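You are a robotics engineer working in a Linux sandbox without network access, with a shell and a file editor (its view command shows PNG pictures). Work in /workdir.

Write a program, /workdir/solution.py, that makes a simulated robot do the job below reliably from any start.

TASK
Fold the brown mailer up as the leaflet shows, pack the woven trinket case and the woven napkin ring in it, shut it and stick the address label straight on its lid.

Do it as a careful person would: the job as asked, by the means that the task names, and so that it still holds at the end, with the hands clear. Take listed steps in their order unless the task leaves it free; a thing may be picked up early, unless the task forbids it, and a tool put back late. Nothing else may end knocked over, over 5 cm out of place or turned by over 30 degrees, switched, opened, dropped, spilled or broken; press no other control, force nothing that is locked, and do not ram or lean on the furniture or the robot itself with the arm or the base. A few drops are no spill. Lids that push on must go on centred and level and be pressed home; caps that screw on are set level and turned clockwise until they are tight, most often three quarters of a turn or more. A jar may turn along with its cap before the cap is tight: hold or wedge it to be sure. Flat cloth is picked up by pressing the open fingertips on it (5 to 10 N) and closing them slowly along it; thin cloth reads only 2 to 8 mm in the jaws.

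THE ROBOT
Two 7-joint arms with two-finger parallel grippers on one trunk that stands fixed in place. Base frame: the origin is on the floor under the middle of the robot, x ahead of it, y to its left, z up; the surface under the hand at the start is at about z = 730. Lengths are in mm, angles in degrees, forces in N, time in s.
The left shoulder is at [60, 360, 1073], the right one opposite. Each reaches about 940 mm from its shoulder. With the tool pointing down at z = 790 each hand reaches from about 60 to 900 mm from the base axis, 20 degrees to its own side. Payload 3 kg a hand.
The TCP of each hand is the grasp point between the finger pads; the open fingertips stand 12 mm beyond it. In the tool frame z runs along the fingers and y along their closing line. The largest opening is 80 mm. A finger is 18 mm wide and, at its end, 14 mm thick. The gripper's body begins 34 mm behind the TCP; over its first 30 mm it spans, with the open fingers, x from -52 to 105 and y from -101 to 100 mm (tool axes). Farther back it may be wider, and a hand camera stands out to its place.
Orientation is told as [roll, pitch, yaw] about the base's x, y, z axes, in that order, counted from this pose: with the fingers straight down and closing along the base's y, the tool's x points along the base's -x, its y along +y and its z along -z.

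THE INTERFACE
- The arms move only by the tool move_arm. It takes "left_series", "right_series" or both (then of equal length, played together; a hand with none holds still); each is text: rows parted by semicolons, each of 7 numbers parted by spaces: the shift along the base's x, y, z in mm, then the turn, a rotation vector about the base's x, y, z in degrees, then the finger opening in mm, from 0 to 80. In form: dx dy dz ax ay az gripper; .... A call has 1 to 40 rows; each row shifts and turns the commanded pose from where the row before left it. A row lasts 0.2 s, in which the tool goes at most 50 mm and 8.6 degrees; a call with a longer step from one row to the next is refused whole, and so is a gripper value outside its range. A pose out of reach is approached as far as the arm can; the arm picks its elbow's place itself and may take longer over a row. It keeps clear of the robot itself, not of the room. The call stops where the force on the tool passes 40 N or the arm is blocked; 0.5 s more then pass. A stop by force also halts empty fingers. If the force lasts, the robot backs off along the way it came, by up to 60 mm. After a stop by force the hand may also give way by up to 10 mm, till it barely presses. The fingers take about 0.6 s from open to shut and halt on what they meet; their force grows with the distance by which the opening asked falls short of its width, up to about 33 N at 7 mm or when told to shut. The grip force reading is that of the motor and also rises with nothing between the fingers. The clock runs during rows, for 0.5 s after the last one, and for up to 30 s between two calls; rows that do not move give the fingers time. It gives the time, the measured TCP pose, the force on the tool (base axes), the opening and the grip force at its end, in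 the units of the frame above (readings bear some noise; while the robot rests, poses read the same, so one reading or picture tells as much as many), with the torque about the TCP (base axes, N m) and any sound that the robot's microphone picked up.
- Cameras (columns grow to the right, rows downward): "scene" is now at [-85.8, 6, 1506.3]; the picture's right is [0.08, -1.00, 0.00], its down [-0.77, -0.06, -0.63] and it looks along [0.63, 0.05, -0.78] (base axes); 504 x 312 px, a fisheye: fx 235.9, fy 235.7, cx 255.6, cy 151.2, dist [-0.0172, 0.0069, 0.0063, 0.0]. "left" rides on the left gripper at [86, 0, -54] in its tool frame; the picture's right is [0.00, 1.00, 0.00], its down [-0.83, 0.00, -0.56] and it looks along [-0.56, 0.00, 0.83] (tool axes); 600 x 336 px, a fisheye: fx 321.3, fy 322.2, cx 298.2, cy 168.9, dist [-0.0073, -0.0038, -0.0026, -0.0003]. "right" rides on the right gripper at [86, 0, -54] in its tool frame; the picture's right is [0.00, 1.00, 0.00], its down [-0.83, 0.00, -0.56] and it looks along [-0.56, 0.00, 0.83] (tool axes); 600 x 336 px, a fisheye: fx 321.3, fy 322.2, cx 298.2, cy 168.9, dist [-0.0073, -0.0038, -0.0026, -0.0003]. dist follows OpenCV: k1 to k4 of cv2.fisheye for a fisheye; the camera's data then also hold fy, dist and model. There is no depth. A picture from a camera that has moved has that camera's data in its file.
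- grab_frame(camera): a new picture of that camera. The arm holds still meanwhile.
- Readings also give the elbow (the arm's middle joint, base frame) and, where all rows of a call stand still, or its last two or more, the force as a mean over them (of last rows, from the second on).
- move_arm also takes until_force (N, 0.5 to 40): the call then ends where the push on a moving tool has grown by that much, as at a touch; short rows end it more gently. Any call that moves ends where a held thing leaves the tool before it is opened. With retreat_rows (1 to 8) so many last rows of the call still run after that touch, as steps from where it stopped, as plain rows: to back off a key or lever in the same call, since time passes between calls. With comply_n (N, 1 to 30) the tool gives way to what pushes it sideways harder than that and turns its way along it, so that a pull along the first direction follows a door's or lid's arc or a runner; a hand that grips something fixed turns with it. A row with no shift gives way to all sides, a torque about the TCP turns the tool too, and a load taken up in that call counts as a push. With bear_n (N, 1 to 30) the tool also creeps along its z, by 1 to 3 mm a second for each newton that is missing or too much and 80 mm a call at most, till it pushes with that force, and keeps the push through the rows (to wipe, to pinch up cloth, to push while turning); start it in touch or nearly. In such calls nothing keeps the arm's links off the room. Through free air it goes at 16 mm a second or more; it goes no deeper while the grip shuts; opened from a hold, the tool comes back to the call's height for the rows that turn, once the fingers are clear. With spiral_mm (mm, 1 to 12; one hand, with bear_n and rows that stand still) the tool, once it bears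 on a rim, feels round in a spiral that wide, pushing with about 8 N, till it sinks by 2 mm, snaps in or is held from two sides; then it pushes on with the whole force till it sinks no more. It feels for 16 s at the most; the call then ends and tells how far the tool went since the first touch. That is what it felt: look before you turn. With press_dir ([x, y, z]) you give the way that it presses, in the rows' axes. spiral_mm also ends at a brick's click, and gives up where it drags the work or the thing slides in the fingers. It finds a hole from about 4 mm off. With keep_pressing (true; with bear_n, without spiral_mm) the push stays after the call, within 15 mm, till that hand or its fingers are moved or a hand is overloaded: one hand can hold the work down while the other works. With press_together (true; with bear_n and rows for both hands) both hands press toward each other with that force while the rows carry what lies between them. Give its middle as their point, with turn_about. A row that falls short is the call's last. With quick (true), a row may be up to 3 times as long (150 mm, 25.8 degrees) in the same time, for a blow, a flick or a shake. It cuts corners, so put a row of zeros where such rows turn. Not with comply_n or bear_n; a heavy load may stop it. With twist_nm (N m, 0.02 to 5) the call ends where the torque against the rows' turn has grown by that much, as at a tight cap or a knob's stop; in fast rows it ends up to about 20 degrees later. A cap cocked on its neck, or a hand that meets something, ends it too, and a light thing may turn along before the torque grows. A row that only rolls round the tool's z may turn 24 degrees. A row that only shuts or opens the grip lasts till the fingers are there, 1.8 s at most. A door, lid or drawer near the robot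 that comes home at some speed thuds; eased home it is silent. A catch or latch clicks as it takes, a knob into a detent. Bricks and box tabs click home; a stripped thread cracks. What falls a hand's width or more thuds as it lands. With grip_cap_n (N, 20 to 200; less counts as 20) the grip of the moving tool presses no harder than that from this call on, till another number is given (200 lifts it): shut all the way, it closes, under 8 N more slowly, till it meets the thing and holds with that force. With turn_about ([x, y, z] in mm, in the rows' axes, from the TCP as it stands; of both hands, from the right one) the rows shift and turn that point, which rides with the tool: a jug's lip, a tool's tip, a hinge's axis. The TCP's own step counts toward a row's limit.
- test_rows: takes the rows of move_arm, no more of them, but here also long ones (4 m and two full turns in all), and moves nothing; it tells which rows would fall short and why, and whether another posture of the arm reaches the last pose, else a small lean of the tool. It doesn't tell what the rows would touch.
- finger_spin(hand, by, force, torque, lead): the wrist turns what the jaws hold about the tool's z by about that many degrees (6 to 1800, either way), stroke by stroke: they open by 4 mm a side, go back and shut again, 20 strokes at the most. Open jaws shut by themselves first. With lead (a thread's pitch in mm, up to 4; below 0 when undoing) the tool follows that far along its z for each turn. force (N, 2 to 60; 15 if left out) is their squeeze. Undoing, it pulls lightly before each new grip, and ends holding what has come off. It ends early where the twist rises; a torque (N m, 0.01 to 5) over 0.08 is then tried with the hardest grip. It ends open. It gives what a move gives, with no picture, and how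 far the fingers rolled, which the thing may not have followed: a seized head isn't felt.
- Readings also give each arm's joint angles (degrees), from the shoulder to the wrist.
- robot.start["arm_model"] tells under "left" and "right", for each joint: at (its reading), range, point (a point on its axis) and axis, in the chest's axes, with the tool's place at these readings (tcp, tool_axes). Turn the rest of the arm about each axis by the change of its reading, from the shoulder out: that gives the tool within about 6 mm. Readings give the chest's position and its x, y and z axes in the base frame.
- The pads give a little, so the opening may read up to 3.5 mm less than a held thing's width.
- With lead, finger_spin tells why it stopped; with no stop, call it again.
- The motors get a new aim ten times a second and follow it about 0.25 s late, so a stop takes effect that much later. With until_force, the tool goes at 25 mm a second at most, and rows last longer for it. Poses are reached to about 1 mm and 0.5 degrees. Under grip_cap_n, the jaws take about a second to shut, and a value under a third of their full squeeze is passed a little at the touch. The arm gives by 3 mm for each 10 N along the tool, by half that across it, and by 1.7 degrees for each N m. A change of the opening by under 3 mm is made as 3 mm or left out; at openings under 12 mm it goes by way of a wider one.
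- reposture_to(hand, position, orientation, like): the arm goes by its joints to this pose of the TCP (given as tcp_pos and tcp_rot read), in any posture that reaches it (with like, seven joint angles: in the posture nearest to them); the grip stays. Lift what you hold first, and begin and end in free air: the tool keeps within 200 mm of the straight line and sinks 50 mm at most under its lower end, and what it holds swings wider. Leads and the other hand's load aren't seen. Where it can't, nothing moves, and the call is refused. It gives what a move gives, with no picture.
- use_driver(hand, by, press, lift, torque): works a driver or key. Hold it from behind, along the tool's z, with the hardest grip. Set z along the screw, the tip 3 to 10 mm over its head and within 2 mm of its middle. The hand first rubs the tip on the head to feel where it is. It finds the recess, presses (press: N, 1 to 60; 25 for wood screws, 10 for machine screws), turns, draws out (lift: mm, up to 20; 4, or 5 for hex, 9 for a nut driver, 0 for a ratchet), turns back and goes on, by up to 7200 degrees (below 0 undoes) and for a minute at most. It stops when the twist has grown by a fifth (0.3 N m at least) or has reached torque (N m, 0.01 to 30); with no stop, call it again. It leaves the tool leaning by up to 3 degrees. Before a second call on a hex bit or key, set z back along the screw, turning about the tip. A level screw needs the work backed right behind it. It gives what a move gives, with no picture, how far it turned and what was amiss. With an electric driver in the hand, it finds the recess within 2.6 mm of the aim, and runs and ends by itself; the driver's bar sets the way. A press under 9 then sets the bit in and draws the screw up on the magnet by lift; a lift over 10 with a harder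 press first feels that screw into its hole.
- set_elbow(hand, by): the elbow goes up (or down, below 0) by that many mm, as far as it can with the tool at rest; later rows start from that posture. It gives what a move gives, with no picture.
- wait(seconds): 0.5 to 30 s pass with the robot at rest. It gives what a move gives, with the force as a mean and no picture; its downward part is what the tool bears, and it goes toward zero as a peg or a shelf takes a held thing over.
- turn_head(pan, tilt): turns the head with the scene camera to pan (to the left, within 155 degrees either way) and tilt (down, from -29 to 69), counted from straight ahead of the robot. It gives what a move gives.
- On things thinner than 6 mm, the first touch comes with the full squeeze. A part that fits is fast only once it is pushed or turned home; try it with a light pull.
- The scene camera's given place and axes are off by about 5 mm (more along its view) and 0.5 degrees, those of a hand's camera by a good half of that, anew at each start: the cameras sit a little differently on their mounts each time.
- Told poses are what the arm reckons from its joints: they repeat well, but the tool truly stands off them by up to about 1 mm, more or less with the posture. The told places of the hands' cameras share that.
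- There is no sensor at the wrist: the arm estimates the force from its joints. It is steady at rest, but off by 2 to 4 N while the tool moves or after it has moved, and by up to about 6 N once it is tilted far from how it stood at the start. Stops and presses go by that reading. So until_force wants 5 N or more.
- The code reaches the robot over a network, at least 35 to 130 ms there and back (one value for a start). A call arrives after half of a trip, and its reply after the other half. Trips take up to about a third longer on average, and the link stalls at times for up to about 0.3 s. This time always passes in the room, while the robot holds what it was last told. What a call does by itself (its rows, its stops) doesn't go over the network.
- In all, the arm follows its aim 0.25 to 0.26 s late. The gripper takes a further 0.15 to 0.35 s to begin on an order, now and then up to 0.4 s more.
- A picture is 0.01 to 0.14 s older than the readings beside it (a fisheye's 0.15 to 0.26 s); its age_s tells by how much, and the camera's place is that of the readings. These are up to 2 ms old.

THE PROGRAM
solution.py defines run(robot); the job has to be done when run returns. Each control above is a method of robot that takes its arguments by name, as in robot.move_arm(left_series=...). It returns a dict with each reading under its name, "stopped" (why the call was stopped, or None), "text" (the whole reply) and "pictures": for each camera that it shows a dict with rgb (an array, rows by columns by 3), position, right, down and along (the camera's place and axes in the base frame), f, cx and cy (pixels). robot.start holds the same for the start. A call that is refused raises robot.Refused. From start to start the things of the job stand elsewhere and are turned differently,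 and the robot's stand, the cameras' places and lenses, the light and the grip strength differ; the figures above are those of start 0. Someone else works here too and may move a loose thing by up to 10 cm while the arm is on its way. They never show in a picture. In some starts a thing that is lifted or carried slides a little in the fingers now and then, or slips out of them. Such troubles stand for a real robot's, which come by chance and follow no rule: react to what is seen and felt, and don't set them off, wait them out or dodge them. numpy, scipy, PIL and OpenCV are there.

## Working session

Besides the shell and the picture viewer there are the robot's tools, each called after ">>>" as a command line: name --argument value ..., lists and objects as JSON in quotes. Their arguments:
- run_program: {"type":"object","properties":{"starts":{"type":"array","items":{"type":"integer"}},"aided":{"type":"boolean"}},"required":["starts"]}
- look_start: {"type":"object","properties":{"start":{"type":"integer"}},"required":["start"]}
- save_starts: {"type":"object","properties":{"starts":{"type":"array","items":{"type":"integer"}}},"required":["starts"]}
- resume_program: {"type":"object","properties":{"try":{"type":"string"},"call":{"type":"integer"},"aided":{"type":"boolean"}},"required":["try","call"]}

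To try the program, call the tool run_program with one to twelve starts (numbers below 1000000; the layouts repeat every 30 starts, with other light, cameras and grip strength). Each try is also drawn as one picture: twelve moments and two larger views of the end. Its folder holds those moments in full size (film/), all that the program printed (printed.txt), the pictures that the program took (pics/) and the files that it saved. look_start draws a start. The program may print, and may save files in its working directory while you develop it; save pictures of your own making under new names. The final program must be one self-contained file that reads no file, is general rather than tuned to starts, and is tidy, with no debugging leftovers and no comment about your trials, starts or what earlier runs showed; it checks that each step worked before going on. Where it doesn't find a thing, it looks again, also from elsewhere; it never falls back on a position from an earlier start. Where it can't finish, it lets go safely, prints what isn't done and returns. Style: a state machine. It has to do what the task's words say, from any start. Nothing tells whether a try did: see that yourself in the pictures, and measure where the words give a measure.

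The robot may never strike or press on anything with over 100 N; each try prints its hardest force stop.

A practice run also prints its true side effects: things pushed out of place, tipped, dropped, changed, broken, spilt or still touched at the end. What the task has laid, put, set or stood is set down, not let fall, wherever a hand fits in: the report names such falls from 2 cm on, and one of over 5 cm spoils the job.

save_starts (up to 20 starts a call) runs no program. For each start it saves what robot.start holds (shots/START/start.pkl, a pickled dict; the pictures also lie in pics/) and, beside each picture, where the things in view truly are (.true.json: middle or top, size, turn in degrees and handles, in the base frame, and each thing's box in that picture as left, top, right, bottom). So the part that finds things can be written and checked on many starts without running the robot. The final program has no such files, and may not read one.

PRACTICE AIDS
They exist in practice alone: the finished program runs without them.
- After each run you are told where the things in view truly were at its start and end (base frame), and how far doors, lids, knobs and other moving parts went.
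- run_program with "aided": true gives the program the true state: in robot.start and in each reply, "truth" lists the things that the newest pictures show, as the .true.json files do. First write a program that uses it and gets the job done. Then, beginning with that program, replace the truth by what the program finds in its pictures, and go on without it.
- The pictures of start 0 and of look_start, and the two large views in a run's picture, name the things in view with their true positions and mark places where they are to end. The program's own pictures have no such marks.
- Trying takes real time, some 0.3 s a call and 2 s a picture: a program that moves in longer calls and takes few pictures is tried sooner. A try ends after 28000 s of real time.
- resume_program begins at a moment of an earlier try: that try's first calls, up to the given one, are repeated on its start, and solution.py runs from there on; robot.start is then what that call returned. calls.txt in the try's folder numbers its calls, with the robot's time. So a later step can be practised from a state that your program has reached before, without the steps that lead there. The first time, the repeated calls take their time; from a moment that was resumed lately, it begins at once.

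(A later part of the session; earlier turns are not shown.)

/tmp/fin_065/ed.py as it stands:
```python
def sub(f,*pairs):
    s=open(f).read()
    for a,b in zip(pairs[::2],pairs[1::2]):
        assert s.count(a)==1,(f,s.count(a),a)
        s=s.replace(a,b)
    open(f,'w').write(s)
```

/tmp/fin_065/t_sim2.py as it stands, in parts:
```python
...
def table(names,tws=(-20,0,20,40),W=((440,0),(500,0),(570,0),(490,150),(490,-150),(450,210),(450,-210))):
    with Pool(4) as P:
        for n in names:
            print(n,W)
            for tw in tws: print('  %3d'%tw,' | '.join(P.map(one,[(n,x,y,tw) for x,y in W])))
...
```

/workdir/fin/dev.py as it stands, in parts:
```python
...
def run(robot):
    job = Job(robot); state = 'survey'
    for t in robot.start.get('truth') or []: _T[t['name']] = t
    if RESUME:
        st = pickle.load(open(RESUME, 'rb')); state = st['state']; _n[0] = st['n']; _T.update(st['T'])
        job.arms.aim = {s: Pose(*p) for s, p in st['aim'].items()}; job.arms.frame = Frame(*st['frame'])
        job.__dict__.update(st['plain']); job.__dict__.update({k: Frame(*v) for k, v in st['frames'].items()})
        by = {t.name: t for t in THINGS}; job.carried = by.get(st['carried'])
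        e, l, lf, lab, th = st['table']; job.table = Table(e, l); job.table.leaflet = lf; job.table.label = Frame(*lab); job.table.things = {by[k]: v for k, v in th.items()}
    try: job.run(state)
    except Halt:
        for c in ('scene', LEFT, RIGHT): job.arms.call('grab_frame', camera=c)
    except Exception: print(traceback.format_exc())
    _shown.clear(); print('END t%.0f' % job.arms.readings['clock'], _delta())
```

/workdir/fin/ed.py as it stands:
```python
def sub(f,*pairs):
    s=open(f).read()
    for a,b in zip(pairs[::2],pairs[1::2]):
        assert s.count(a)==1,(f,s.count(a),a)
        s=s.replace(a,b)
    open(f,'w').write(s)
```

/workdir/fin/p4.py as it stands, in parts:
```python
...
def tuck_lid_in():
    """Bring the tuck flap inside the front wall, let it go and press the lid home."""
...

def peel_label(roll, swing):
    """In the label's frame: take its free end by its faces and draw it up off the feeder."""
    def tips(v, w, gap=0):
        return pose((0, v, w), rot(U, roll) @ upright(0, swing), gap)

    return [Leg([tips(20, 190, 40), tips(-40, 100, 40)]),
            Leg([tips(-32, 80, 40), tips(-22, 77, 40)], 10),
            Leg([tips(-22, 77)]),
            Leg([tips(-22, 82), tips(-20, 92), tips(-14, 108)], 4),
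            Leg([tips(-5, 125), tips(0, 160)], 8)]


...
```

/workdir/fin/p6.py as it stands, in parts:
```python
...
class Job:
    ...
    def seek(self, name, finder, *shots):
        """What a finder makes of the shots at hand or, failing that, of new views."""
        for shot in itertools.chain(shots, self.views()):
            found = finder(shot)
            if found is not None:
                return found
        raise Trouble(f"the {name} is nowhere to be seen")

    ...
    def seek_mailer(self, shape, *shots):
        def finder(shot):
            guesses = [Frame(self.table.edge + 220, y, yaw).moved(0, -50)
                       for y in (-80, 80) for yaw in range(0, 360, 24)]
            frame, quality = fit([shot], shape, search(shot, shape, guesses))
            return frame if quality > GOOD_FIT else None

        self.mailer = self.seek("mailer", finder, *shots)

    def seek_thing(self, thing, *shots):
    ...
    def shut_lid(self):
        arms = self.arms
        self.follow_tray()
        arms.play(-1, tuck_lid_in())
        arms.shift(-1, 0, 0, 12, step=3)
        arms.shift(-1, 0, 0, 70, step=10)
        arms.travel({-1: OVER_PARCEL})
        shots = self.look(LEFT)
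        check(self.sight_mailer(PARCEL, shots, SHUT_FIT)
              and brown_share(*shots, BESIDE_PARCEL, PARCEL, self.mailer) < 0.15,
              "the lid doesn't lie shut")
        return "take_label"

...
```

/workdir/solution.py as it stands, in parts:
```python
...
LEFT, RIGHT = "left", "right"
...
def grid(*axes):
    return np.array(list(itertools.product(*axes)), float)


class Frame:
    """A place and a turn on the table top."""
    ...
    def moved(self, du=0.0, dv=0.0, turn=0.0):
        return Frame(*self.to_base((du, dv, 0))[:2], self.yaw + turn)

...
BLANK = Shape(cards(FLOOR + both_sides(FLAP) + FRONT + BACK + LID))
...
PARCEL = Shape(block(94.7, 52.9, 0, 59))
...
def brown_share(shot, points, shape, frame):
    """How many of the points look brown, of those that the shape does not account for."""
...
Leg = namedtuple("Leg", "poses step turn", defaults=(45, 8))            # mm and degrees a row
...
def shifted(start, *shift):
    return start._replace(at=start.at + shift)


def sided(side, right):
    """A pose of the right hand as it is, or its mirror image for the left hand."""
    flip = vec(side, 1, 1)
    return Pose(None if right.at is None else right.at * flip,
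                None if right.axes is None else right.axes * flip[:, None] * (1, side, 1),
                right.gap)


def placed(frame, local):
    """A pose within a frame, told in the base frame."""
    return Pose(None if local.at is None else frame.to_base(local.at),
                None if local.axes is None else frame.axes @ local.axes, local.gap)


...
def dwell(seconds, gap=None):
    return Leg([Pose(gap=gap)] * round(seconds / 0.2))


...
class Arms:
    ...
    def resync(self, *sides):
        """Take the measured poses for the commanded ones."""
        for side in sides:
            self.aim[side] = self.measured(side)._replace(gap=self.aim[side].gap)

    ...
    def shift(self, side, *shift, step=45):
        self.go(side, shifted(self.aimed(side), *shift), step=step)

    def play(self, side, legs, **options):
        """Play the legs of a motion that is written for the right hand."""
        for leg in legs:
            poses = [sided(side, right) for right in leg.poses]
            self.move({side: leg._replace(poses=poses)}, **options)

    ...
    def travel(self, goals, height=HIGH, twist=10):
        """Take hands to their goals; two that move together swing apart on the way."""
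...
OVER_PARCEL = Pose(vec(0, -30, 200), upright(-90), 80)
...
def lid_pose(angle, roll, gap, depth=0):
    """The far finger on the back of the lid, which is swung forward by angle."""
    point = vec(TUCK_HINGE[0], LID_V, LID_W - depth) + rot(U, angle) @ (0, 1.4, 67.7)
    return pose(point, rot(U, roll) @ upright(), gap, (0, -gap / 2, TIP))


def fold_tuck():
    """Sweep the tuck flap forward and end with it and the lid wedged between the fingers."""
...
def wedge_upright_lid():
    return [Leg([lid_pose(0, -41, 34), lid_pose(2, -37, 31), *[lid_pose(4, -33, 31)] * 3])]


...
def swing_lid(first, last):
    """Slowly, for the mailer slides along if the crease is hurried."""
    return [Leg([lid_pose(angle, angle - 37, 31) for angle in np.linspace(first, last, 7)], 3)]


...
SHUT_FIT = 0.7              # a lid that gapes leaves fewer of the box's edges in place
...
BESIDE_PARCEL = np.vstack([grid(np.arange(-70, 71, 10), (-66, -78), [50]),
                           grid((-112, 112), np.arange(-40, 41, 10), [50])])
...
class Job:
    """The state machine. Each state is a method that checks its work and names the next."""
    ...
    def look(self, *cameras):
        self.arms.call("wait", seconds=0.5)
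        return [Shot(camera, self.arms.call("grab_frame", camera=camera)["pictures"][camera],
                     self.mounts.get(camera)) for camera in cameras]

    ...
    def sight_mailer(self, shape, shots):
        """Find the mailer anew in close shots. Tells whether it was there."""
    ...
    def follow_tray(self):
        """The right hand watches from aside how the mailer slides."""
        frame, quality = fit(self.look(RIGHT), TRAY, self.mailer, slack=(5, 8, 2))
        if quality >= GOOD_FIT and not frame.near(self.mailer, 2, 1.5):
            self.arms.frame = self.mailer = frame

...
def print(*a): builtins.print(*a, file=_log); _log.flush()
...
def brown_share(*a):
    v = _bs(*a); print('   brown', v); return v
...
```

```bash
cd /workdir/fin; ./mk take_label 0 075_start0/state_284.pkl; cd ..; sed -i "s/state = st\['state'\]/state = 'fold_lid'/" solution.py; cat >> solution.py <<'EOF'
def probe(self):
    arms=self.arms; side=-1
    old=Frame(452.2,0.8,-89.2)
    arms.aim[side]=placed(old,sided(side,fold_tuck()[-1].poses[-1]))
    arms.resync(1); arms.aim[1]=arms.aim[1]._replace(gap=50)
    self.follow_tray()
    arms.play(-1, wedge_upright_lid())
    for first, last in ((4, 13), (13, 22), (22, 32), (32, 43), (43, 55)):
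        self.follow_tray()
        arms.play(-1, swing_lid(first, last))
    # spoil: let the tuck flap out, press the lid down on it, leave
    arms.play(-1, [Leg([lid_pose(55,0,70)], 4), Leg([lid_pose(a,0,70) for a in range(58,83,3)]), dwell(4)])
    arms.shift(-1,0,0,90,step=10)
    arms.travel({-1: OVER_PARCEL}); shots=self.look(LEFT); print(self.sight_mailer(PARCEL,shots,SHUT_FIT)); brown_share(*shots,BESIDE_PARCEL,PARCEL,self.mailer)
    return 'retake_lid'
Job.fold_lid=probe
EOF
```

```text
(no output)
```

>>> resume_program --try "075_start0" --call 315 --aided true

```text
start 0: the program ran to its end; ended at 732 s after 176 calls; force stops 0; side effects: order ring on the floor; picture: runs/082_start0/film.png
truly, at the start (base frame, mm): brown mailer middle [410.0, -30.0, 731.0], turned -84.0 degrees; woven trinket case middle [421.0, 275.0, 741.0], turned -167.0 degrees; brown mailer inside top [414.0, -30.0, 733.0], turned -84.0 degrees; woven napkin ring middle [534.0, 216.0, 740.0], turned 26.0 degrees; address label middle [689.0, -242.0, 805.0], turned -92.0 degrees; label feeder middle [732.0, -243.0, 767.0], turned -92.0 degrees; brown mailer right lid wing middle [578.0, -116.0, 731.0], turned to 0.0 degrees (shut 90.0, open 0.0); brown mailer right back ear middle [499.0, -134.0, 731.0], turned to 0.0 degrees (shut 90.0, open 0.0); brown mailer right inner wall middle [429.0, -214.0, 731.0], turned to -0.0 degrees (shut 90.0, open 0.0); brown mailer right wall top middle [425.0, -183.0, 731.0], turned to -0.0 degrees (shut 90.0, open 0.0); brown mailer right outer wall middle [422.0, -152.0, 731.0], turned to -0.0 degrees (shut 90.0, open 0.0); brown mailer lid middle [567.0, -14.0, 731.0], turned to -0.0 degrees (shut 90.0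, open 0.0); brown mailer tuck flap middle [642.0, -6.0, 731.0], turned to -0.0 degrees (shut 90.0, open 0.0); brown mailer back wall middle [489.0, -22.0, 731.0], turned to -0.0 degrees (shut 90.0, open 0.0); brown mailer right front ear middle [343.0, -150.0, 731.0], turned to -0.0 degrees (shut 90.0, open 0.0); brown mailer left lid wing middle [557.0, 88.0, 731.0], turned to 0.0 degrees (shut 90.0, open 0.0)
truly, at the end (base frame, mm): brown mailer middle [290.0, -7.0, 132.0], turned -124.0 degrees; address label middle [689.0, -242.0, 805.0], turned -92.0 degrees; label feeder middle [732.0, -243.0, 767.0], turned -92.0 degrees
truly, parts that move: brown mailer right lid wing turns from 90 (shut) to 0 (open) degrees: 0 at the start, 0 to 95 on the way, 95 at the end; brown mailer right back ear turns from 90 (shut) to 0 (open) degrees: 0 at the start, 0 to 0 on the way, 0 at the end; brown mailer right inner wall turns from 90 (shut) to 0 (open) degrees: -0 at the start, -0 to -0 on the way, -0 at the end; brown mailer right wall top turns from 90 (shut) to 0 (open) degrees: -0 at the start, -0 to 90.4 on the way, 90.3 at the end; brown mailer right outer wall turns from 90 (shut) to 0 (open) degrees: -0 at the start, -0 to 89.5 on the way, 89.5 at the end; brown mailer lid turns from 90 (shut) to 0 (open) degrees: -0 at the start, -1.3 to 65.5 on the way, 26.9 at the end; brown mailer tuck flap turns from 90 (shut) to 0 (open) degrees: -0 at the start, -0 to 136.4 on the way, 54.1 at the end; brown mailer back wall turns from 90 (shut) to 0 (open) degrees: -0 at the start, -0 to 91.4 on the way, 90.7 at the end
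```

```bash
cd /workdir; cut -c1-230 runs/082_start0/log.txt | sed 's/J\[\[.*//' | sed -n '16,75p'
```

```text
305 t550 probe l[-9,-45,84] g79.9 F[-7,2,28] | mailer[438,-1,737,-90,6] lid=65 tuck=39 ring[435,-48,750,25,6] case[434,29,750,-166,6]  
306 t555 probe l[-7,-44,83] g79.9 F[-2,2,27] |   
307 t556 probe l[-11,-48,114] g69.5 F[0,1,-2] | mailer[421,1,731,-90,0] lid=33 tuck=63 ring[417,-47,743,24,0] case[416,31,744,-167,0] !! stopped in row 5 (left hand): the held thing left the tool; the commanded pose is now the mea
308 t558 probe l[-10,-48,159] g69.5 F[0,3,-3] | mailer[357,0,752,-75,22] lid=27 tuck=54 ring[372,-46,764,42,22] case[349,28,767,-150,22]  
309 t561 probe l[0,-31,188] g79.6 F[0,1,1] | mailer[291,-10,133,-125,169] ring[305,-91,19,-51,13] case[371,7,20,-35,170] !! heard: thud, thud, thud  
310 t562 untwist l[-1,-30,188] g79.6 F[-1,1,0] |   
   fit 312 PARCEL ['left'] q0.00 [453.7   1.2 -90. ] moved [0. 0. 0.] err [-102.5  126.8   35. ]
   fit 312 PARCEL ['left'] q0.00 [ 262.8  -32.1 -110. ] moved [0. 0. 0.] err [ 34.3 -10.4  15. ]
False
   brown 0.0
== retake_lid call 312 t564 cpu1 [ 32   6  12 134  -2  40  46] [   5   -7    5  151   26   37 -102]
313 t567 retake_li l[-261,21,191] g79.6 F[-1,1,-2] r[259,20,190] g50.4 F[0,-1,1] |   
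314 t569 untwist l[-261,20,190] g79.6 F[-1,1,-1] |   
   fit 317 TRAY ['left', 'right'] q0.00 [453.7   1.2 -90. ] moved [0. 0. 0.] err [-102.3  128.2   35. ]
   fit 317 TRAY ['left', 'right'] q0.20 [ 247.3 -370.7  -97.2] moved [13.3  5.8  1.7] err [320.8 172.5  27.8]
318 t574 locate l[-1,-31,188] g79.6 F[0,1,0] |   
319 t576 untwist l[-1,-30,188] g79.6 F[-1,2,-2] |   
   fit 321 PARCEL ['left'] q0.00 [453.7   1.2 -90. ] moved [0. 0. 0.] err [-102.3  128.2   35. ]
   fit 321 PARCEL ['left'] q0.00 [ 262.8  -32.1 -110. ] moved [0. 0. 0.] err [34.5 -9.  15. ]
322 t581 rest l[-440,520,278] g79.6 F[0,1,-1] r[440,520,278] g79.9 F[0,-1,2] |   
323 t583 untwist l[-439,520,278] g79.6 F[1,1,0] |   
324 t584 untwist r[440,520,278] g79.9 F[2,-2,1] |   
   fit 327 PARCEL ['scene'] q0.45 [892.9 -11.8 165.7] moved [ 9.1  4.7 -9.3] err [-342.7  496.1  -69.3]
   fit 330 PARCEL ['scene'] q0.42 [891.4 -12.2 164.5] moved [ 7.3  6.5 -6.5] err [-341.5  495.1  -70.5]
   fit 333 PARCEL ['scene'] q0.29 [887.3 107.5 -86.2] moved [24.5  3.2 -8.2] err [-437.2  423.1   38.8]
   fit 336 PARCEL ['scene'] q0.43 [ 893.1   15.5 -178.1] moved [  5.9 -14.5   5.9] err [-365.7  481.4  -53.1]
   fit 339 PARCEL ['left'] q0.00 [ 562.5 -259.1  -10. ] moved [0. 0. 0.] err [ 48.8 368.  115. ]
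   fit 339 PARCEL ['right'] q0.00 [642.  300.7 124. ] moved [0. 0. 0.] err [-455.3  112.1 -111. ]
retake_lid: the mailer is nowhere to be seen
340 t598 withdraw l[-438,67,278] g79.6 F[1,1,-2] | mailer[289,-7,132,-125,167]  
341 t599 withdraw l[-438,67,278] g79.6 F[1,1,-2] |   
342 t600 withdraw r[441,66,278] g79.9 F[2,-1,1] |   
343 t600 withdraw r[441,66,278] g79.9 F[2,-1,1] |   
== retake_lid call 343 t600 cpu4 [ -18  -10    8  138    2   52 -101] [ -18  -10    8  138    2   52 -101]
344 t603 retake_li l[-260,20,190] g79.6 F[-1,1,-1] r[260,20,189] g79.9 F[1,-3,2] |   
   fit 347 TRAY ['left', 'right'] q0.00 [453.7   1.2 -90. ] moved [0. 0. 0.] err [-100.9  127.9   35. ]
   fit 347 TRAY ['left', 'right'] q0.13 [ 252.  -359.6 -103.6] moved [ 1.1 10.4 -2.6] err [310.4 169.7  21.4]
348 t608 locate l[-1,-31,188] g79.6 F[0,2,-2] |   
349 t610 untwist l[0,-30,188] g79.6 F[1,0,-2] |   
   fit 351 PARCEL ['left'] q0.00 [453.7   1.2 -90. ] moved [0. 0. 0.] err [-101.5  128.8   35. ]
   fit 351 PARCEL ['left'] q0.00 [ 262.8  -32.1 -110. ] moved [0. 0. 0.] err [35.4 -8.4 15. ]
352 t614 rest l[-440,519,278] g79.6 F[1,0,-1] r[440,520,277] g79.9 F[1,-1,1] |   
353 t616 untwist l[-440,520,278] g79.6 F[0,1,1] |   
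   fit 356 PARCEL ['scene'] q0.33 [ 900.6   24.4 -160.1] moved [16.8 19.6 -5.1] err [-376.2  480.8  -35.1]
   fit 359 PARCEL ['scene'] q0.40 [ 891.3   12.  -171.8] moved [ 9.7 -7.7  8.2] err [-360.7  480.2  -46.8]
   fit 362 PARCEL ['scene'] q0.38 [ 895.6   -5.4 -179.9] moved [7.1 0.8 4.1] err [-348.9  493.7  -54.9]
   fit 365 PARCEL ['scene'] q0.39 [888.9  16.6  11.6] moved [-9.4  5.6 10.6] err [-363.1  475.6  136.6]
   fit 368 PARCEL ['left'] q0.00 [ 804.5 -286.4   33. ] moved [0. 0. 0.] err [-66.5 580.3 158. ]
   fit 368 PARCEL ['right'] q0.00 [509.9 278.8 148. ] moved [0. 0. 0.] err [-360.4   14.8  -87. ]
retake_lid: the mailer is nowhere to be seen
369 t631 withdraw l[-439,67,278] g79.6 F[0,1,1] |   
370 t631 withdraw l[-439,67,278] g79.6 F[0,1,1] |   
371 t632 withdraw r[441,66,277] g79.9 F[0,0,2] |   
372 t633 withdraw r[441,66,277] g79.9 F[0,0,2] |   
== retake_lid call 372 t633 cpu6 [ -18  -10    8  138    2   52 -101] [ -17  -10    7  138    2   52 -101]
373 t635 retake_li l[-260,20,191] g79.6 F[0,2,0] r[260,20,191] g79.9 F[2,0,3] |   
   fit 376 TRAY ['left', 'right'] q0.00 [453.7   1.2 -90. ] moved [0. 0. 0.] err [-101.5  128.8   35. ]
   fit 376 TRAY ['left', 'right'] q0.16 [ 247.3 -351.2 -102.3] moved [ 0.9  4.2 -3.3] err [305.7 161.9  22.7]
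377 t640 locate l[0,-31,188] g79.6 F[-1,1,-1] |   
378 t642 untwist l[0,-30,188] g79.6 F[0,2,-2] |   
```

```bash
cd /workdir; fin/T 075_start0 "== fold_lid" "END" 220 2>/dev/null | tail -22;  grep -n "^==" runs/075_start0/log.txt | tail -4; tail -22 runs/075_start0/log.txt | cut -c1-220
```

```text
## 075_start0
256:== pack call 243 t405 cpu7 [ 20   9  20 154  15   8 -65] [ -18  -10    8  138    2   52 -102]
276:== pack call 263 t437 cpu8 [ 26  18  14 136  -9  28  48] [ -18  -10    8  138    2   52 -102]
294:== pack call 281 t464 cpu8 [ 37  21   7 129  -5  30  49] [ -18  -10    8  138    2   52 -102]
299:== shut_lid call 284 t467 cpu8 [ 35   3   9 131  -1  46  45] [ -18  -10    8  138    2   52 -102]
   fit 328 PARCEL ['left'] q0.06 [458.2   2.1 -89.2] moved [-0.9 -0.   0.7] err [-1.1 21.2  0.8]
   fit 328 PARCEL ['left'] q0.39 [429.    2.2 -89.9] moved [-1.1 -5.2 -0. ] err [-1.2 -8.   0.1]
329 t562 rest l[-441,519,278] g79.9 F[0,2,0] r[440,520,278] g79.9 F[1,0,1] |   J[[18,-12,-28,138,-7,52,-95],[-7,-10,-3,138,0,52,-99]]
330 t564 untwist l[-441,520,278] g79.9 F[0,0,-2] |   J[[-18,-10,8,138,2,52,-101]]
331 t565 untwist r[440,520,278] g79.9 F[0,0,1] |   J[[-18,-10,8,138,2,52,-101]]
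   fit 334 PARCEL ['scene'] q0.99 [445.4   2.3  90. ] moved [-1.3  0.4  0. ] err [  -1.3    8.4 -180. ]
335 t572 locate l[0,-30,187] g79.9 F[0,-2,-1] |   J[[13,13,28,127,-9,42,-133]]
336 t573 untwist l[0,-30,188] g79.9 F[1,-1,-2] |   J[[31,11,10,127,-3,42,-137]]
   fit 338 PARCEL ['left'] q0.46 [433.8   1.8  90.2] moved [-0.5 11.6  0.2] err [  -0.8   -3.2 -179.8]
   fit 338 PARCEL ['left'] q0.16 [377.5  14.2  76. ] moved [ 1.2 12.  -0.1] err [-13.2 -59.5 166. ]
339 t579 rest l[-440,520,278] g79.9 F[0,1,-1] r[441,520,278] g79.9 F[1,-1,1] |   J[[2,-10,-11,138,-2,52,-98],[-18,-10,8,138,2,52,-101]]
340 t580 untwist l[-439,520,278] g79.9 F[-1,2,-2] |   J[[-19,-10,9,138,2,52,-101]]
   fit 343 PARCEL ['scene'] q0.99 [445.5   2.3 -89.8] moved [ 0.5 -2.  -0.8] err [-1.3  8.5  0.2]
344 t586 locate l[2,-31,188] g79.9 F[-1,1,0] |   J[[-9,8,54,135,-11,40,53]]
345 t588 untwist l[1,-30,188] g79.9 F[-1,0,-2] |   J[[33,5,12,136,-2,40,47]]
   fit 347 PARCEL ['left'] q0.51 [435.1   2.  -89.9] moved [  0.3 -10.3  -0.1] err [-1.  -1.9  0.1]
   fit 347 PARCEL ['left'] q0.51 [435.1   2.  -89.9] moved [ 0.3 -1.3 -0.1] err [-1.  -1.9  0.1]
348 t593 rest l[-440,520,278] g79.9 F[1,0,-1] r[440,520,278] g79.9 F[0,0,0] |   J[[22,-12,-31,138,-7,53,-94],[-18,-10,8,138,2,52,-101]]
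349 t595 untwist l[-439,520,278] g79.9 F[-1,1,-1] |   J[[-18,-10,9,138,2,52,-101]]
   fit 352 PARCEL ['scene'] q0.99 [445.4   2.4 -89.9] moved [-0.3 -0.6  0.1] err [-1.4  8.4  0.1]
TROUBLE shut_lid the mailer can't be made out
END t597 label[689,-242,805,-92,0] mailer[437,1,731,-90,0] back=91 front=91 LbackEar=90 LfrontEar=89 Linner=91 Lwing=91 Louter=90 Ltop=88 lid=52 RbackEar=90 RfrontEar=89 Rinner=89 Rwing=95 Router=90 Rtop=90 tuck=71 feede
```

```bash
cd /workdir; sed -n '/^== shut_lid/,/^329/p' runs/075_start0/log.txt | sed 's/J\[\[.*//' | cut -c1-230 | tail -22
```

```text
307 t511 shut_lid l[-11,41,140] g38.9 F[0,1,5] | tuck=102  
308 t515 shut_lid r[151,44,134] g32.4 F[-3,-2,2] | Rwing=104  
309 t517 shut_lid r[103,-1,108] g50.4 F[0,-2,3] |   
310 t519 shut_lid r[77,31,108] g50.4 F[-1,-4,2] |   
311 t520 shut_lid r[87,31,108] g50.4 F[-1,-2,2] | Rwing=95  
312 t522 shut_lid r[178,-9,150] g50.4 F[-2,-1,1] |   
313 t524 shut_lid r[261,20,190] g50.4 F[-2,-1,1] |   
   fit 315 TRAY ['right'] q0.88 [458.2   1.1 -89.9] moved [-0.3  6.  -0.7] err [-1.1  2.2 -0.9]
316 t527 shut_lid l[-10,38,138] g31.7 F[-1,1,3] | mailer[457,0,732,-89,0] tuck=118 case[447,28,744,-166,0] !! stopped in row 3 (left hand): the held thing left the tool; the commanded pose is now the measured one  
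317 t530 shut_lid l[-10,7,121] g31.3 F[1,2,1] | mailer[432,0,732,-90,0] back=91 tuck=140 ring[428,-45,744,25,0] case[430,29,744,-165,0]  
318 t534 shut_lid l[-9,-23,79] g31.7 F[0,-2,7] | mailer[429,0,739,-90,9] lid=62 tuck=145 ring[428,-46,752,26,9] case[430,29,752,-165,9]  
319 t537 shut_lid l[-10,-42,78] g62.3 F[0,2,4] | mailer[436,0,731,-90,0] tuck=94 ring[432,-46,743,25,0] case[434,30,744,-165,0]  
320 t539 shut_lid l[-10,-45,63] g61.6 F[-1,-2,11] | lid=84 tuck=64  
321 t540 shut_lid l[-10,-45,61] g61.2 F[-4,-5,21] | tuck=57  
322 t547 shut_lid l[-9,-45,61] g61.6 F[-4,-4,21] |   
323 t548 shut_lid l[-10,-45,65] g61.9 F[0,2,0] | tuck=66  
324 t551 shut_lid l[-10,-46,134] g61.9 F[0,2,-2] | lid=52 tuck=71  
325 t556 locate l[0,-30,186] g79.9 F[-1,0,0] |   
326 t557 untwist l[0,-30,188] g79.9 F[-1,1,-2] |   
   fit 328 PARCEL ['left'] q0.06 [458.2   2.1 -89.2] moved [-0.9 -0.   0.7] err [-1.1 21.2  0.8]
   fit 328 PARCEL ['left'] q0.39 [429.    2.2 -89.9] moved [-1.1 -5.2 -0. ] err [-1.2 -8.   0.1]
329 t562 rest l[-441,519,278] g79.9 F[0,2,0] r[440,520,278] g79.9 F[1,0,1] |   
```

```bash
cd /workdir/fin; cat > /tmp/e1.py <<'EOF'
from ed import sub
sub('p6.py', """        def finder(shot):
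            guesses = [Frame(self.table.edge + 220, y, yaw).moved(0, -50)
                       for y in (-80, 80) for yaw in range(0, 360, 24)]
            frame, quality""", """        def finder(shot):
            frame, quality""",
"""        self.mailer = self.seek("mailer", finder, *shots)
""", """        if shape is BLANK:
            guesses = [Frame(self.table.edge + 220, y, yaw).moved(0, -50)
                       for y in (-80, 80) for yaw in range(0, 360, 24)]
        else:
            guesses = [self.mailer.moved(*move) for move in grid((-80, 0, 80), (-60, 60), (-20, 20))]
        self.mailer = self.seek("mailer", finder, *shots)
""",
"""        arms.play(-1, tuck_lid_in())
        arms.shift(-1, 0, 0, 12, step=3)
        arms.shift(-1, 0, 0, 70, step=10)
""", """        arms.play(-1, tuck_lid_in() + leave_lid())
""")
sub('p4.py', """def peel_label(roll, swing):
""", """def leave_lid():
    \"\"\"Forward and with wide jaws, so that a lid that springs up can't jam between them.\"\"\"
    clear = shifted(lid_pose(90, 0, 80), 0, -12, 14)
    return [Leg([shifted(lid_pose(90, 0, 62), 0, 0, 6), clear], 3),
            Leg([shifted(clear, 0, -8, 100)], 10)]


def peel_label(roll, swing):
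""")
EOF
PYTHONPATH=. python3 /tmp/e1.py;  ./mk take_label 0 075_start0/state_284.pkl; cd ..; sed -i "s/state = st\['state'\]/state = 'fold_lid'/" solution.py; cat >> solution.py <<'EOF'
def probe(self):
    arms=self.arms; side=-1
    old=Frame(452.2,0.8,-89.2)
    arms.aim[side]=placed(old,sided(side,fold_tuck()[-1].poses[-1]))
    arms.resync(1); arms.aim[1]=arms.aim[1]._replace(gap=50)
    self.follow_tray()
    arms.play(-1, wedge_upright_lid())
    for first, last in ((4, 13), (13, 22), (22, 32), (32, 43)):
        self.follow_tray()
        arms.play(-1, swing_lid(first, last))
    arms.frame=self.mailer.moved(0,20)
    arms.play(-1, swing_lid(43,55)+tuck_lid_in()+leave_lid())
    arms.frame=self.mailer
    arms.travel({-1: OVER_PARCEL}); shots=self.look(LEFT); print(self.sight_mailer(PARCEL,shots,SHUT_FIT)); brown_share(*shots,BESIDE_PARCEL,PARCEL,self.mailer)
    return 'retake_lid'
Job.fold_lid=probe
EOF
```

```text
(no output)
```

>>> resume_program --try "075_start0" --call 315 --aided true

```text
start 0: the program ran to its end; ended at 854 s after 197 calls; force stops 5, the hardest at 44 N; side effects: none; picture: runs/083_start0/film.png
truly, at the start (base frame, mm): brown mailer middle [410.0, -30.0, 731.0], turned -84.0 degrees; woven trinket case middle [421.0, 275.0, 741.0], turned -167.0 degrees; brown mailer inside top [414.0, -30.0, 733.0], turned -84.0 degrees; woven napkin ring middle [534.0, 216.0, 740.0], turned 26.0 degrees; address label middle [689.0, -242.0, 805.0], turned -92.0 degrees; label feeder middle [732.0, -243.0, 767.0], turned -92.0 degrees; brown mailer right lid wing middle [578.0, -116.0, 731.0], turned to 0.0 degrees (shut 90.0, open 0.0); brown mailer right back ear middle [499.0, -134.0, 731.0], turned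 to 0.0 degrees (shut 90.0, open 0.0); brown mailer right inner wall middle [429.0, -214.0, 731.0], turned to -0.0 degrees (shut 90.0, open 0.0); brown mailer right wall top middle [425.0, -183.0, 731.0], turned to -0.0 degrees (shut 90.0, open 0.0); brown mailer right outer wall middle [422.0, -152.0, 731.0], turned to -0.0 degrees (shut 90.0, open 0.0); brown mailer lid middle [567.0, -14.0, 731.0], turned to -0.0 degrees (shut 90.0, open 0.0); brown mailer tuck flap middle [642.0, -6.0, 731.0], turned to -0.0 degrees (shut 90.0, open 0.0); brown mailer back wall middle [489.0, -22.0, 731.0], turned to -0.0 degrees (shut 90.0, open 0.0); brown mailer right front ear middle [343.0, -150.0, 731.0], turned to -0.0 degrees (shut 90.0, open 0.0); brown mailer left lid wing middle [557.0, 88.0, 731.0], turned to 0.0 degrees (shut 90.0, open 0.0)
truly, at the end (base frame, mm): brown mailer middle [507.0, 16.0, 731.0], turned -76.0 degrees; woven trinket case middle [492.0, 62.0, 744.0], turned -153.0 degrees; address label middle [689.0, -242.0, 805.0], turned -92.0 degrees; label feeder middle [732.0, -243.0, 767.0], turned -92.0 degrees; brown mailer left wall top middle [485.0, 103.0, 789.0], turned to 88.1 degrees (shut 90.0, open 0.0); brown mailer left lid wing middle [485.0, 94.0, 802.0], turned to 91.2 degrees (shut 90.0, open 0.0); brown mailer left outer wall middle [484.0, 106.0, 760.0], turned to 89.5 degrees (shut 90.0, open 0.0); brown mailer right wall top middle [530.0, -72.0, 789.0], turned to 90.1 degrees (shut 90.0, open 0.0); brown mailer right lid wing middle [525.0, -63.0, 802.0], turned to 93.5 degrees (shut 90.0, open 0.0); brown mailer right outer wall middle [531.0, -75.0, 760.0], turned to 89.5 degrees (shut 90.0, open 0.0)
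truly, parts that move: brown mailer right lid wing turns from 90 (shut) to 0 (open) degrees: 0 at the start, 0 to 95 on the way, 93.5 at the end; brown mailer right back ear turns from 90 (shut) to 0 (open) degrees: 0 at the start, 0 to 0 on the way, 0 at the end; brown mailer right inner wall turns from 90 (shut) to 0 (open) degrees: -0 at the start, -0 to -0 on the way, -0 at the end; brown mailer right wall top turns from 90 (shut) to 0 (open) degrees: -0 at the start, -0 to 90.4 on the way, 90.1 at the end; brown mailer right outer wall turns from 90 (shut) to 0 (open) degrees: -0 at the start, -0 to 89.5 on the way, 89.5 at the end; brown mailer lid turns from 90 (shut) to 0 (open) degrees: -0 at the start, -0 to 85.7 on the way, 51.8 at the end; brown mailer tuck flap turns from 90 (shut) to 0 (open) degrees: -0 at the start, -0 to 143.7 on the way, 84.9 at the end; brown mailer back wall turns from 90 (shut) to 0 (open) degrees: -0 at the start, -0 to 91.4 on the way, 91.1 at the end
```

```bash
cd /workdir; cut -c1-230 runs/083_start0/log.txt | sed 's/J\[\[.*//' | sed -n '13,75p'
```

```text
301 t544 probe l[-10,-19,108] g31.3 F[0,0,1] | lid=32 tuck=135 case[449,30,744,-167,0] !! stopped in row 4 (left hand): the held thing left the tool; the commanded pose is now the measured one  
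302 t548 probe l[-9,-15,96] g31.3 F[0,1,7] | mailer[462,0,731,-90,0] lid=39 tuck=142 ring[455,-45,743,25,0] case[454,30,744,-167,0]  
303 t551 probe l[-9,-22,79] g31.7 F[-2,2,7] | lid=56  
304 t554 probe l[-10,-43,78] g61.6 F[-2,1,5] | mailer[459,1,731,-90,0] lid=65 tuck=86 ring[451,-46,743,24,0] case[451,32,744,-166,0]  
305 t556 probe l[-10,-45,63] g61.2 F[-3,-1,12] | lid=84 tuck=66  
306 t557 probe l[-9,-45,61] g60.8 F[-5,-4,20] | tuck=59  
307 t564 probe l[-9,-45,61] g60.8 F[-4,-3,18] | tuck=54  
308 t567 probe l[-10,-66,74] g79.9 F[-1,3,0] | mailer[444,2,731,-89,0] lid=69 tuck=69 ring[437,-47,743,24,0] case[436,34,744,-166,0]  
309 t571 probe l[-9,-74,173] g79.6 F[-3,2,1] | mailer[441,3,731,-89,0] lid=52 ring[434,-47,743,24,0] case[433,35,744,-165,0]  
310 t574 probe l[1,-30,188] g79.6 F[1,2,0] |   
311 t575 untwist l[0,-30,188] g79.6 F[-1,2,-2] |   
   fit 313 PARCEL ['left'] q0.32 [436.6   2.2 -87.1] moved [ -1.1 -21.9   2.7] err [ 0.7 -4.4  1.9]
   fit 313 PARCEL ['left'] q0.44 [434.    4.4 -89.6] moved [-0.5 -2.8 -0.7] err [-1.5 -7.  -0.6]
False
   brown 0.696969696969697
== retake_lid call 313 t576 cpu1 [ 32   6  12 134  -2  40  46] [   5   -7    5  151   26   37 -102]
314 t580 retake_li l[-260,20,190] g79.6 F[-2,2,-2] r[260,20,190] g50.4 F[1,-1,2] |   
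315 t582 untwist l[-260,20,190] g79.6 F[0,1,-2] |   
   fit 318 TRAY ['left', 'right'] q0.51 [440.2   3.3 -87.8] moved [ -2.3 -18.3   2. ] err [-0.4 -0.8  1.2]
   fit 318 TRAY ['left', 'right'] q0.16 [348.9 -76.8 -99.2] moved [-44.2  18.9  -0.4] err [ 78.1 -93.5 -10.2]
319 t587 locate l[0,-30,188] g79.6 F[1,1,-1] |   
320 t588 untwist l[0,-30,188] g79.6 F[-1,0,0] |   
   fit 322 PARCEL ['left'] q0.34 [436.6   2.2 -87.2] moved [ -1.1 -21.9   2.7] err [ 0.8 -4.4  1.8]
   fit 322 PARCEL ['left'] q0.43 [434.2   4.3 -89.5] moved [-0.4 -3.2 -0.7] err [-1.4 -6.8 -0.5]
323 t593 rest l[-440,519,278] g79.6 F[0,1,-1] r[440,520,278] g79.9 F[1,-2,2] |   
324 t595 untwist l[-440,520,278] g79.6 F[-2,2,0] |   
325 t596 untwist r[441,520,278] g79.9 F[0,-1,0] |   
   fit 328 PARCEL ['scene'] q1.00 [449.5   4.4 -88.8] moved [ 0.1 -2.2  1. ] err [-1.3  8.5  0.2]
329 t602 locate l[0,-30,188] g79.6 F[0,2,0] |   
330 t604 untwist l[0,-30,188] g79.6 F[0,0,-3] |   
   fit 332 PARCEL ['left'] q0.59 [438.4   3.9 -89.5] moved [  0.3 -11.1  -0.7] err [-0.9 -2.6 -0.5]
333 t609 retake_li l[-10,-11,148] g79.6 F[-2,2,-1] |   
334 t612 retake_li l[-10,-41,98] g79.6 F[-1,2,1] |   
335 t616 retake_li l[-10,-16,93] g30.2 F[-1,0,0] | lid=60 tuck=92  
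== shut_lid call 335 t616 cpu2 [ 53  16 -11 142 -46  13  -2] [ -17  -10    7  138    2   52 -101]
   fit 337 TRAY ['right'] q0.83 [456.3   4.2 -89.1] moved [-0.2 17.9  0.4] err [-1.  15.3 -0.1]
338 t622 shut_lid l[-10,-21,77] g29.9 F[0,0,3] | lid=71 tuck=85  
339 t624 shut_lid l[-9,-42,79] g62.6 F[0,4,3] | lid=74  
340 t627 shut_lid l[-9,-41,77] g62.3 F[-1,1,1] |  !! stopped in row 8 (left hand): the force on the tool passed its limit at 42 N (the readings are from after the stop); the commanded pose is now the measured one  
shut_lid: stopped in row 8 (left hand): the force on the tool passed its limit at 42 N (the readings are from after the stop); the commanded pose is now the measured one
341 t628 withdraw l[-9,-42,76] g77.4 F[0,0,0] |   
342 t630 withdraw l[-9,-42,227] g77.4 F[0,1,-2] | lid=52  
343 t631 withdraw r[445,57,278] g79.9 F[0,-1,2] |   
344 t632 withdraw r[446,57,278] g79.9 F[0,-1,2] |   
== retake_lid call 344 t632 cpu2 [ 27  -2  18 137  -2  42 -43] [ -17  -10    7  138    2   52 -101]
345 t634 retake_li l[-260,21,189] g77.4 F[-2,1,-2] r[260,20,189] g79.9 F[-2,0,2] |   
346 t635 untwist l[-260,20,190] g77.4 F[0,2,-1] |   
   fit 349 TRAY ['left', 'right'] q0.50 [464.3   4.4 -86.5] moved [-0.1  8.   2.6] err [-1.  23.3  2.5]
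   fit 349 TRAY ['left', 'right'] q0.18 [444.3   5.4 -99.9] moved [-18.8  21.3   4.2] err [ -2.4   3.3 -10.9]
350 t640 locate l[0,-30,188] g79.9 F[-1,1,-1] |   
351 t642 untwist l[0,-30,188] g79.9 F[-1,2,-1] |   
   fit 353 PARCEL ['left'] q0.53 [462.9   5.1 -88. ] moved [-0.8  6.7  1.1] err [-1.8 21.9  1. ]
   fit 353 PARCEL ['left'] q0.53 [462.9   5.2 -88. ] moved [ 0.4 -0.5  0.1] err [-1.8 22.   1. ]
354 t646 rest l[-441,520,277] g79.9 F[0,1,-1] r[440,520,278] g79.9 F[1,-1,1] |   
355 t648 untwist l[-440,520,277] g79.9 F[0,2,1] |   
   fit 358 PARCEL ['scene'] q1.00 [473.8   5.9 -87.8] moved [ 1.1 -3.  -1.7] err [-2.3 32.8  1.2]
359 t654 locate l[2,-30,188] g79.9 F[-2,3,-1] |   
360 t656 untwist l[0,-30,187] g79.9 F[-1,2,-2] |   
   fit 362 PARCEL ['left'] q0.54 [462.8   5.2 -87.9] moved [  0.2 -11.   -0.1] err [-1.9 21.9  1.1]
   fit 362 PARCEL ['left'] q0.53 [462.8   5.2 -87.9] moved [ 0.2 -2.  -0.1] err [-1.8 21.8  1.1]
363 t661 rest l[-440,520,277] g79.9 F[0,2,-3] r[440,520,278] g79.9 F[-1,-2,2] |   
364 t663 untwist l[-440,520,278] g79.9 F[0,1,0] |   
   fit 367 PARCEL ['scene'] q1.00 [473.7   6.1 -87.6] moved [ 0.5 -2.  -0.8] err [-2.5 32.8  1.4]
```

```bash
cd /workdir/fin; ./mk "" 1
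```

```text
(no output)
```

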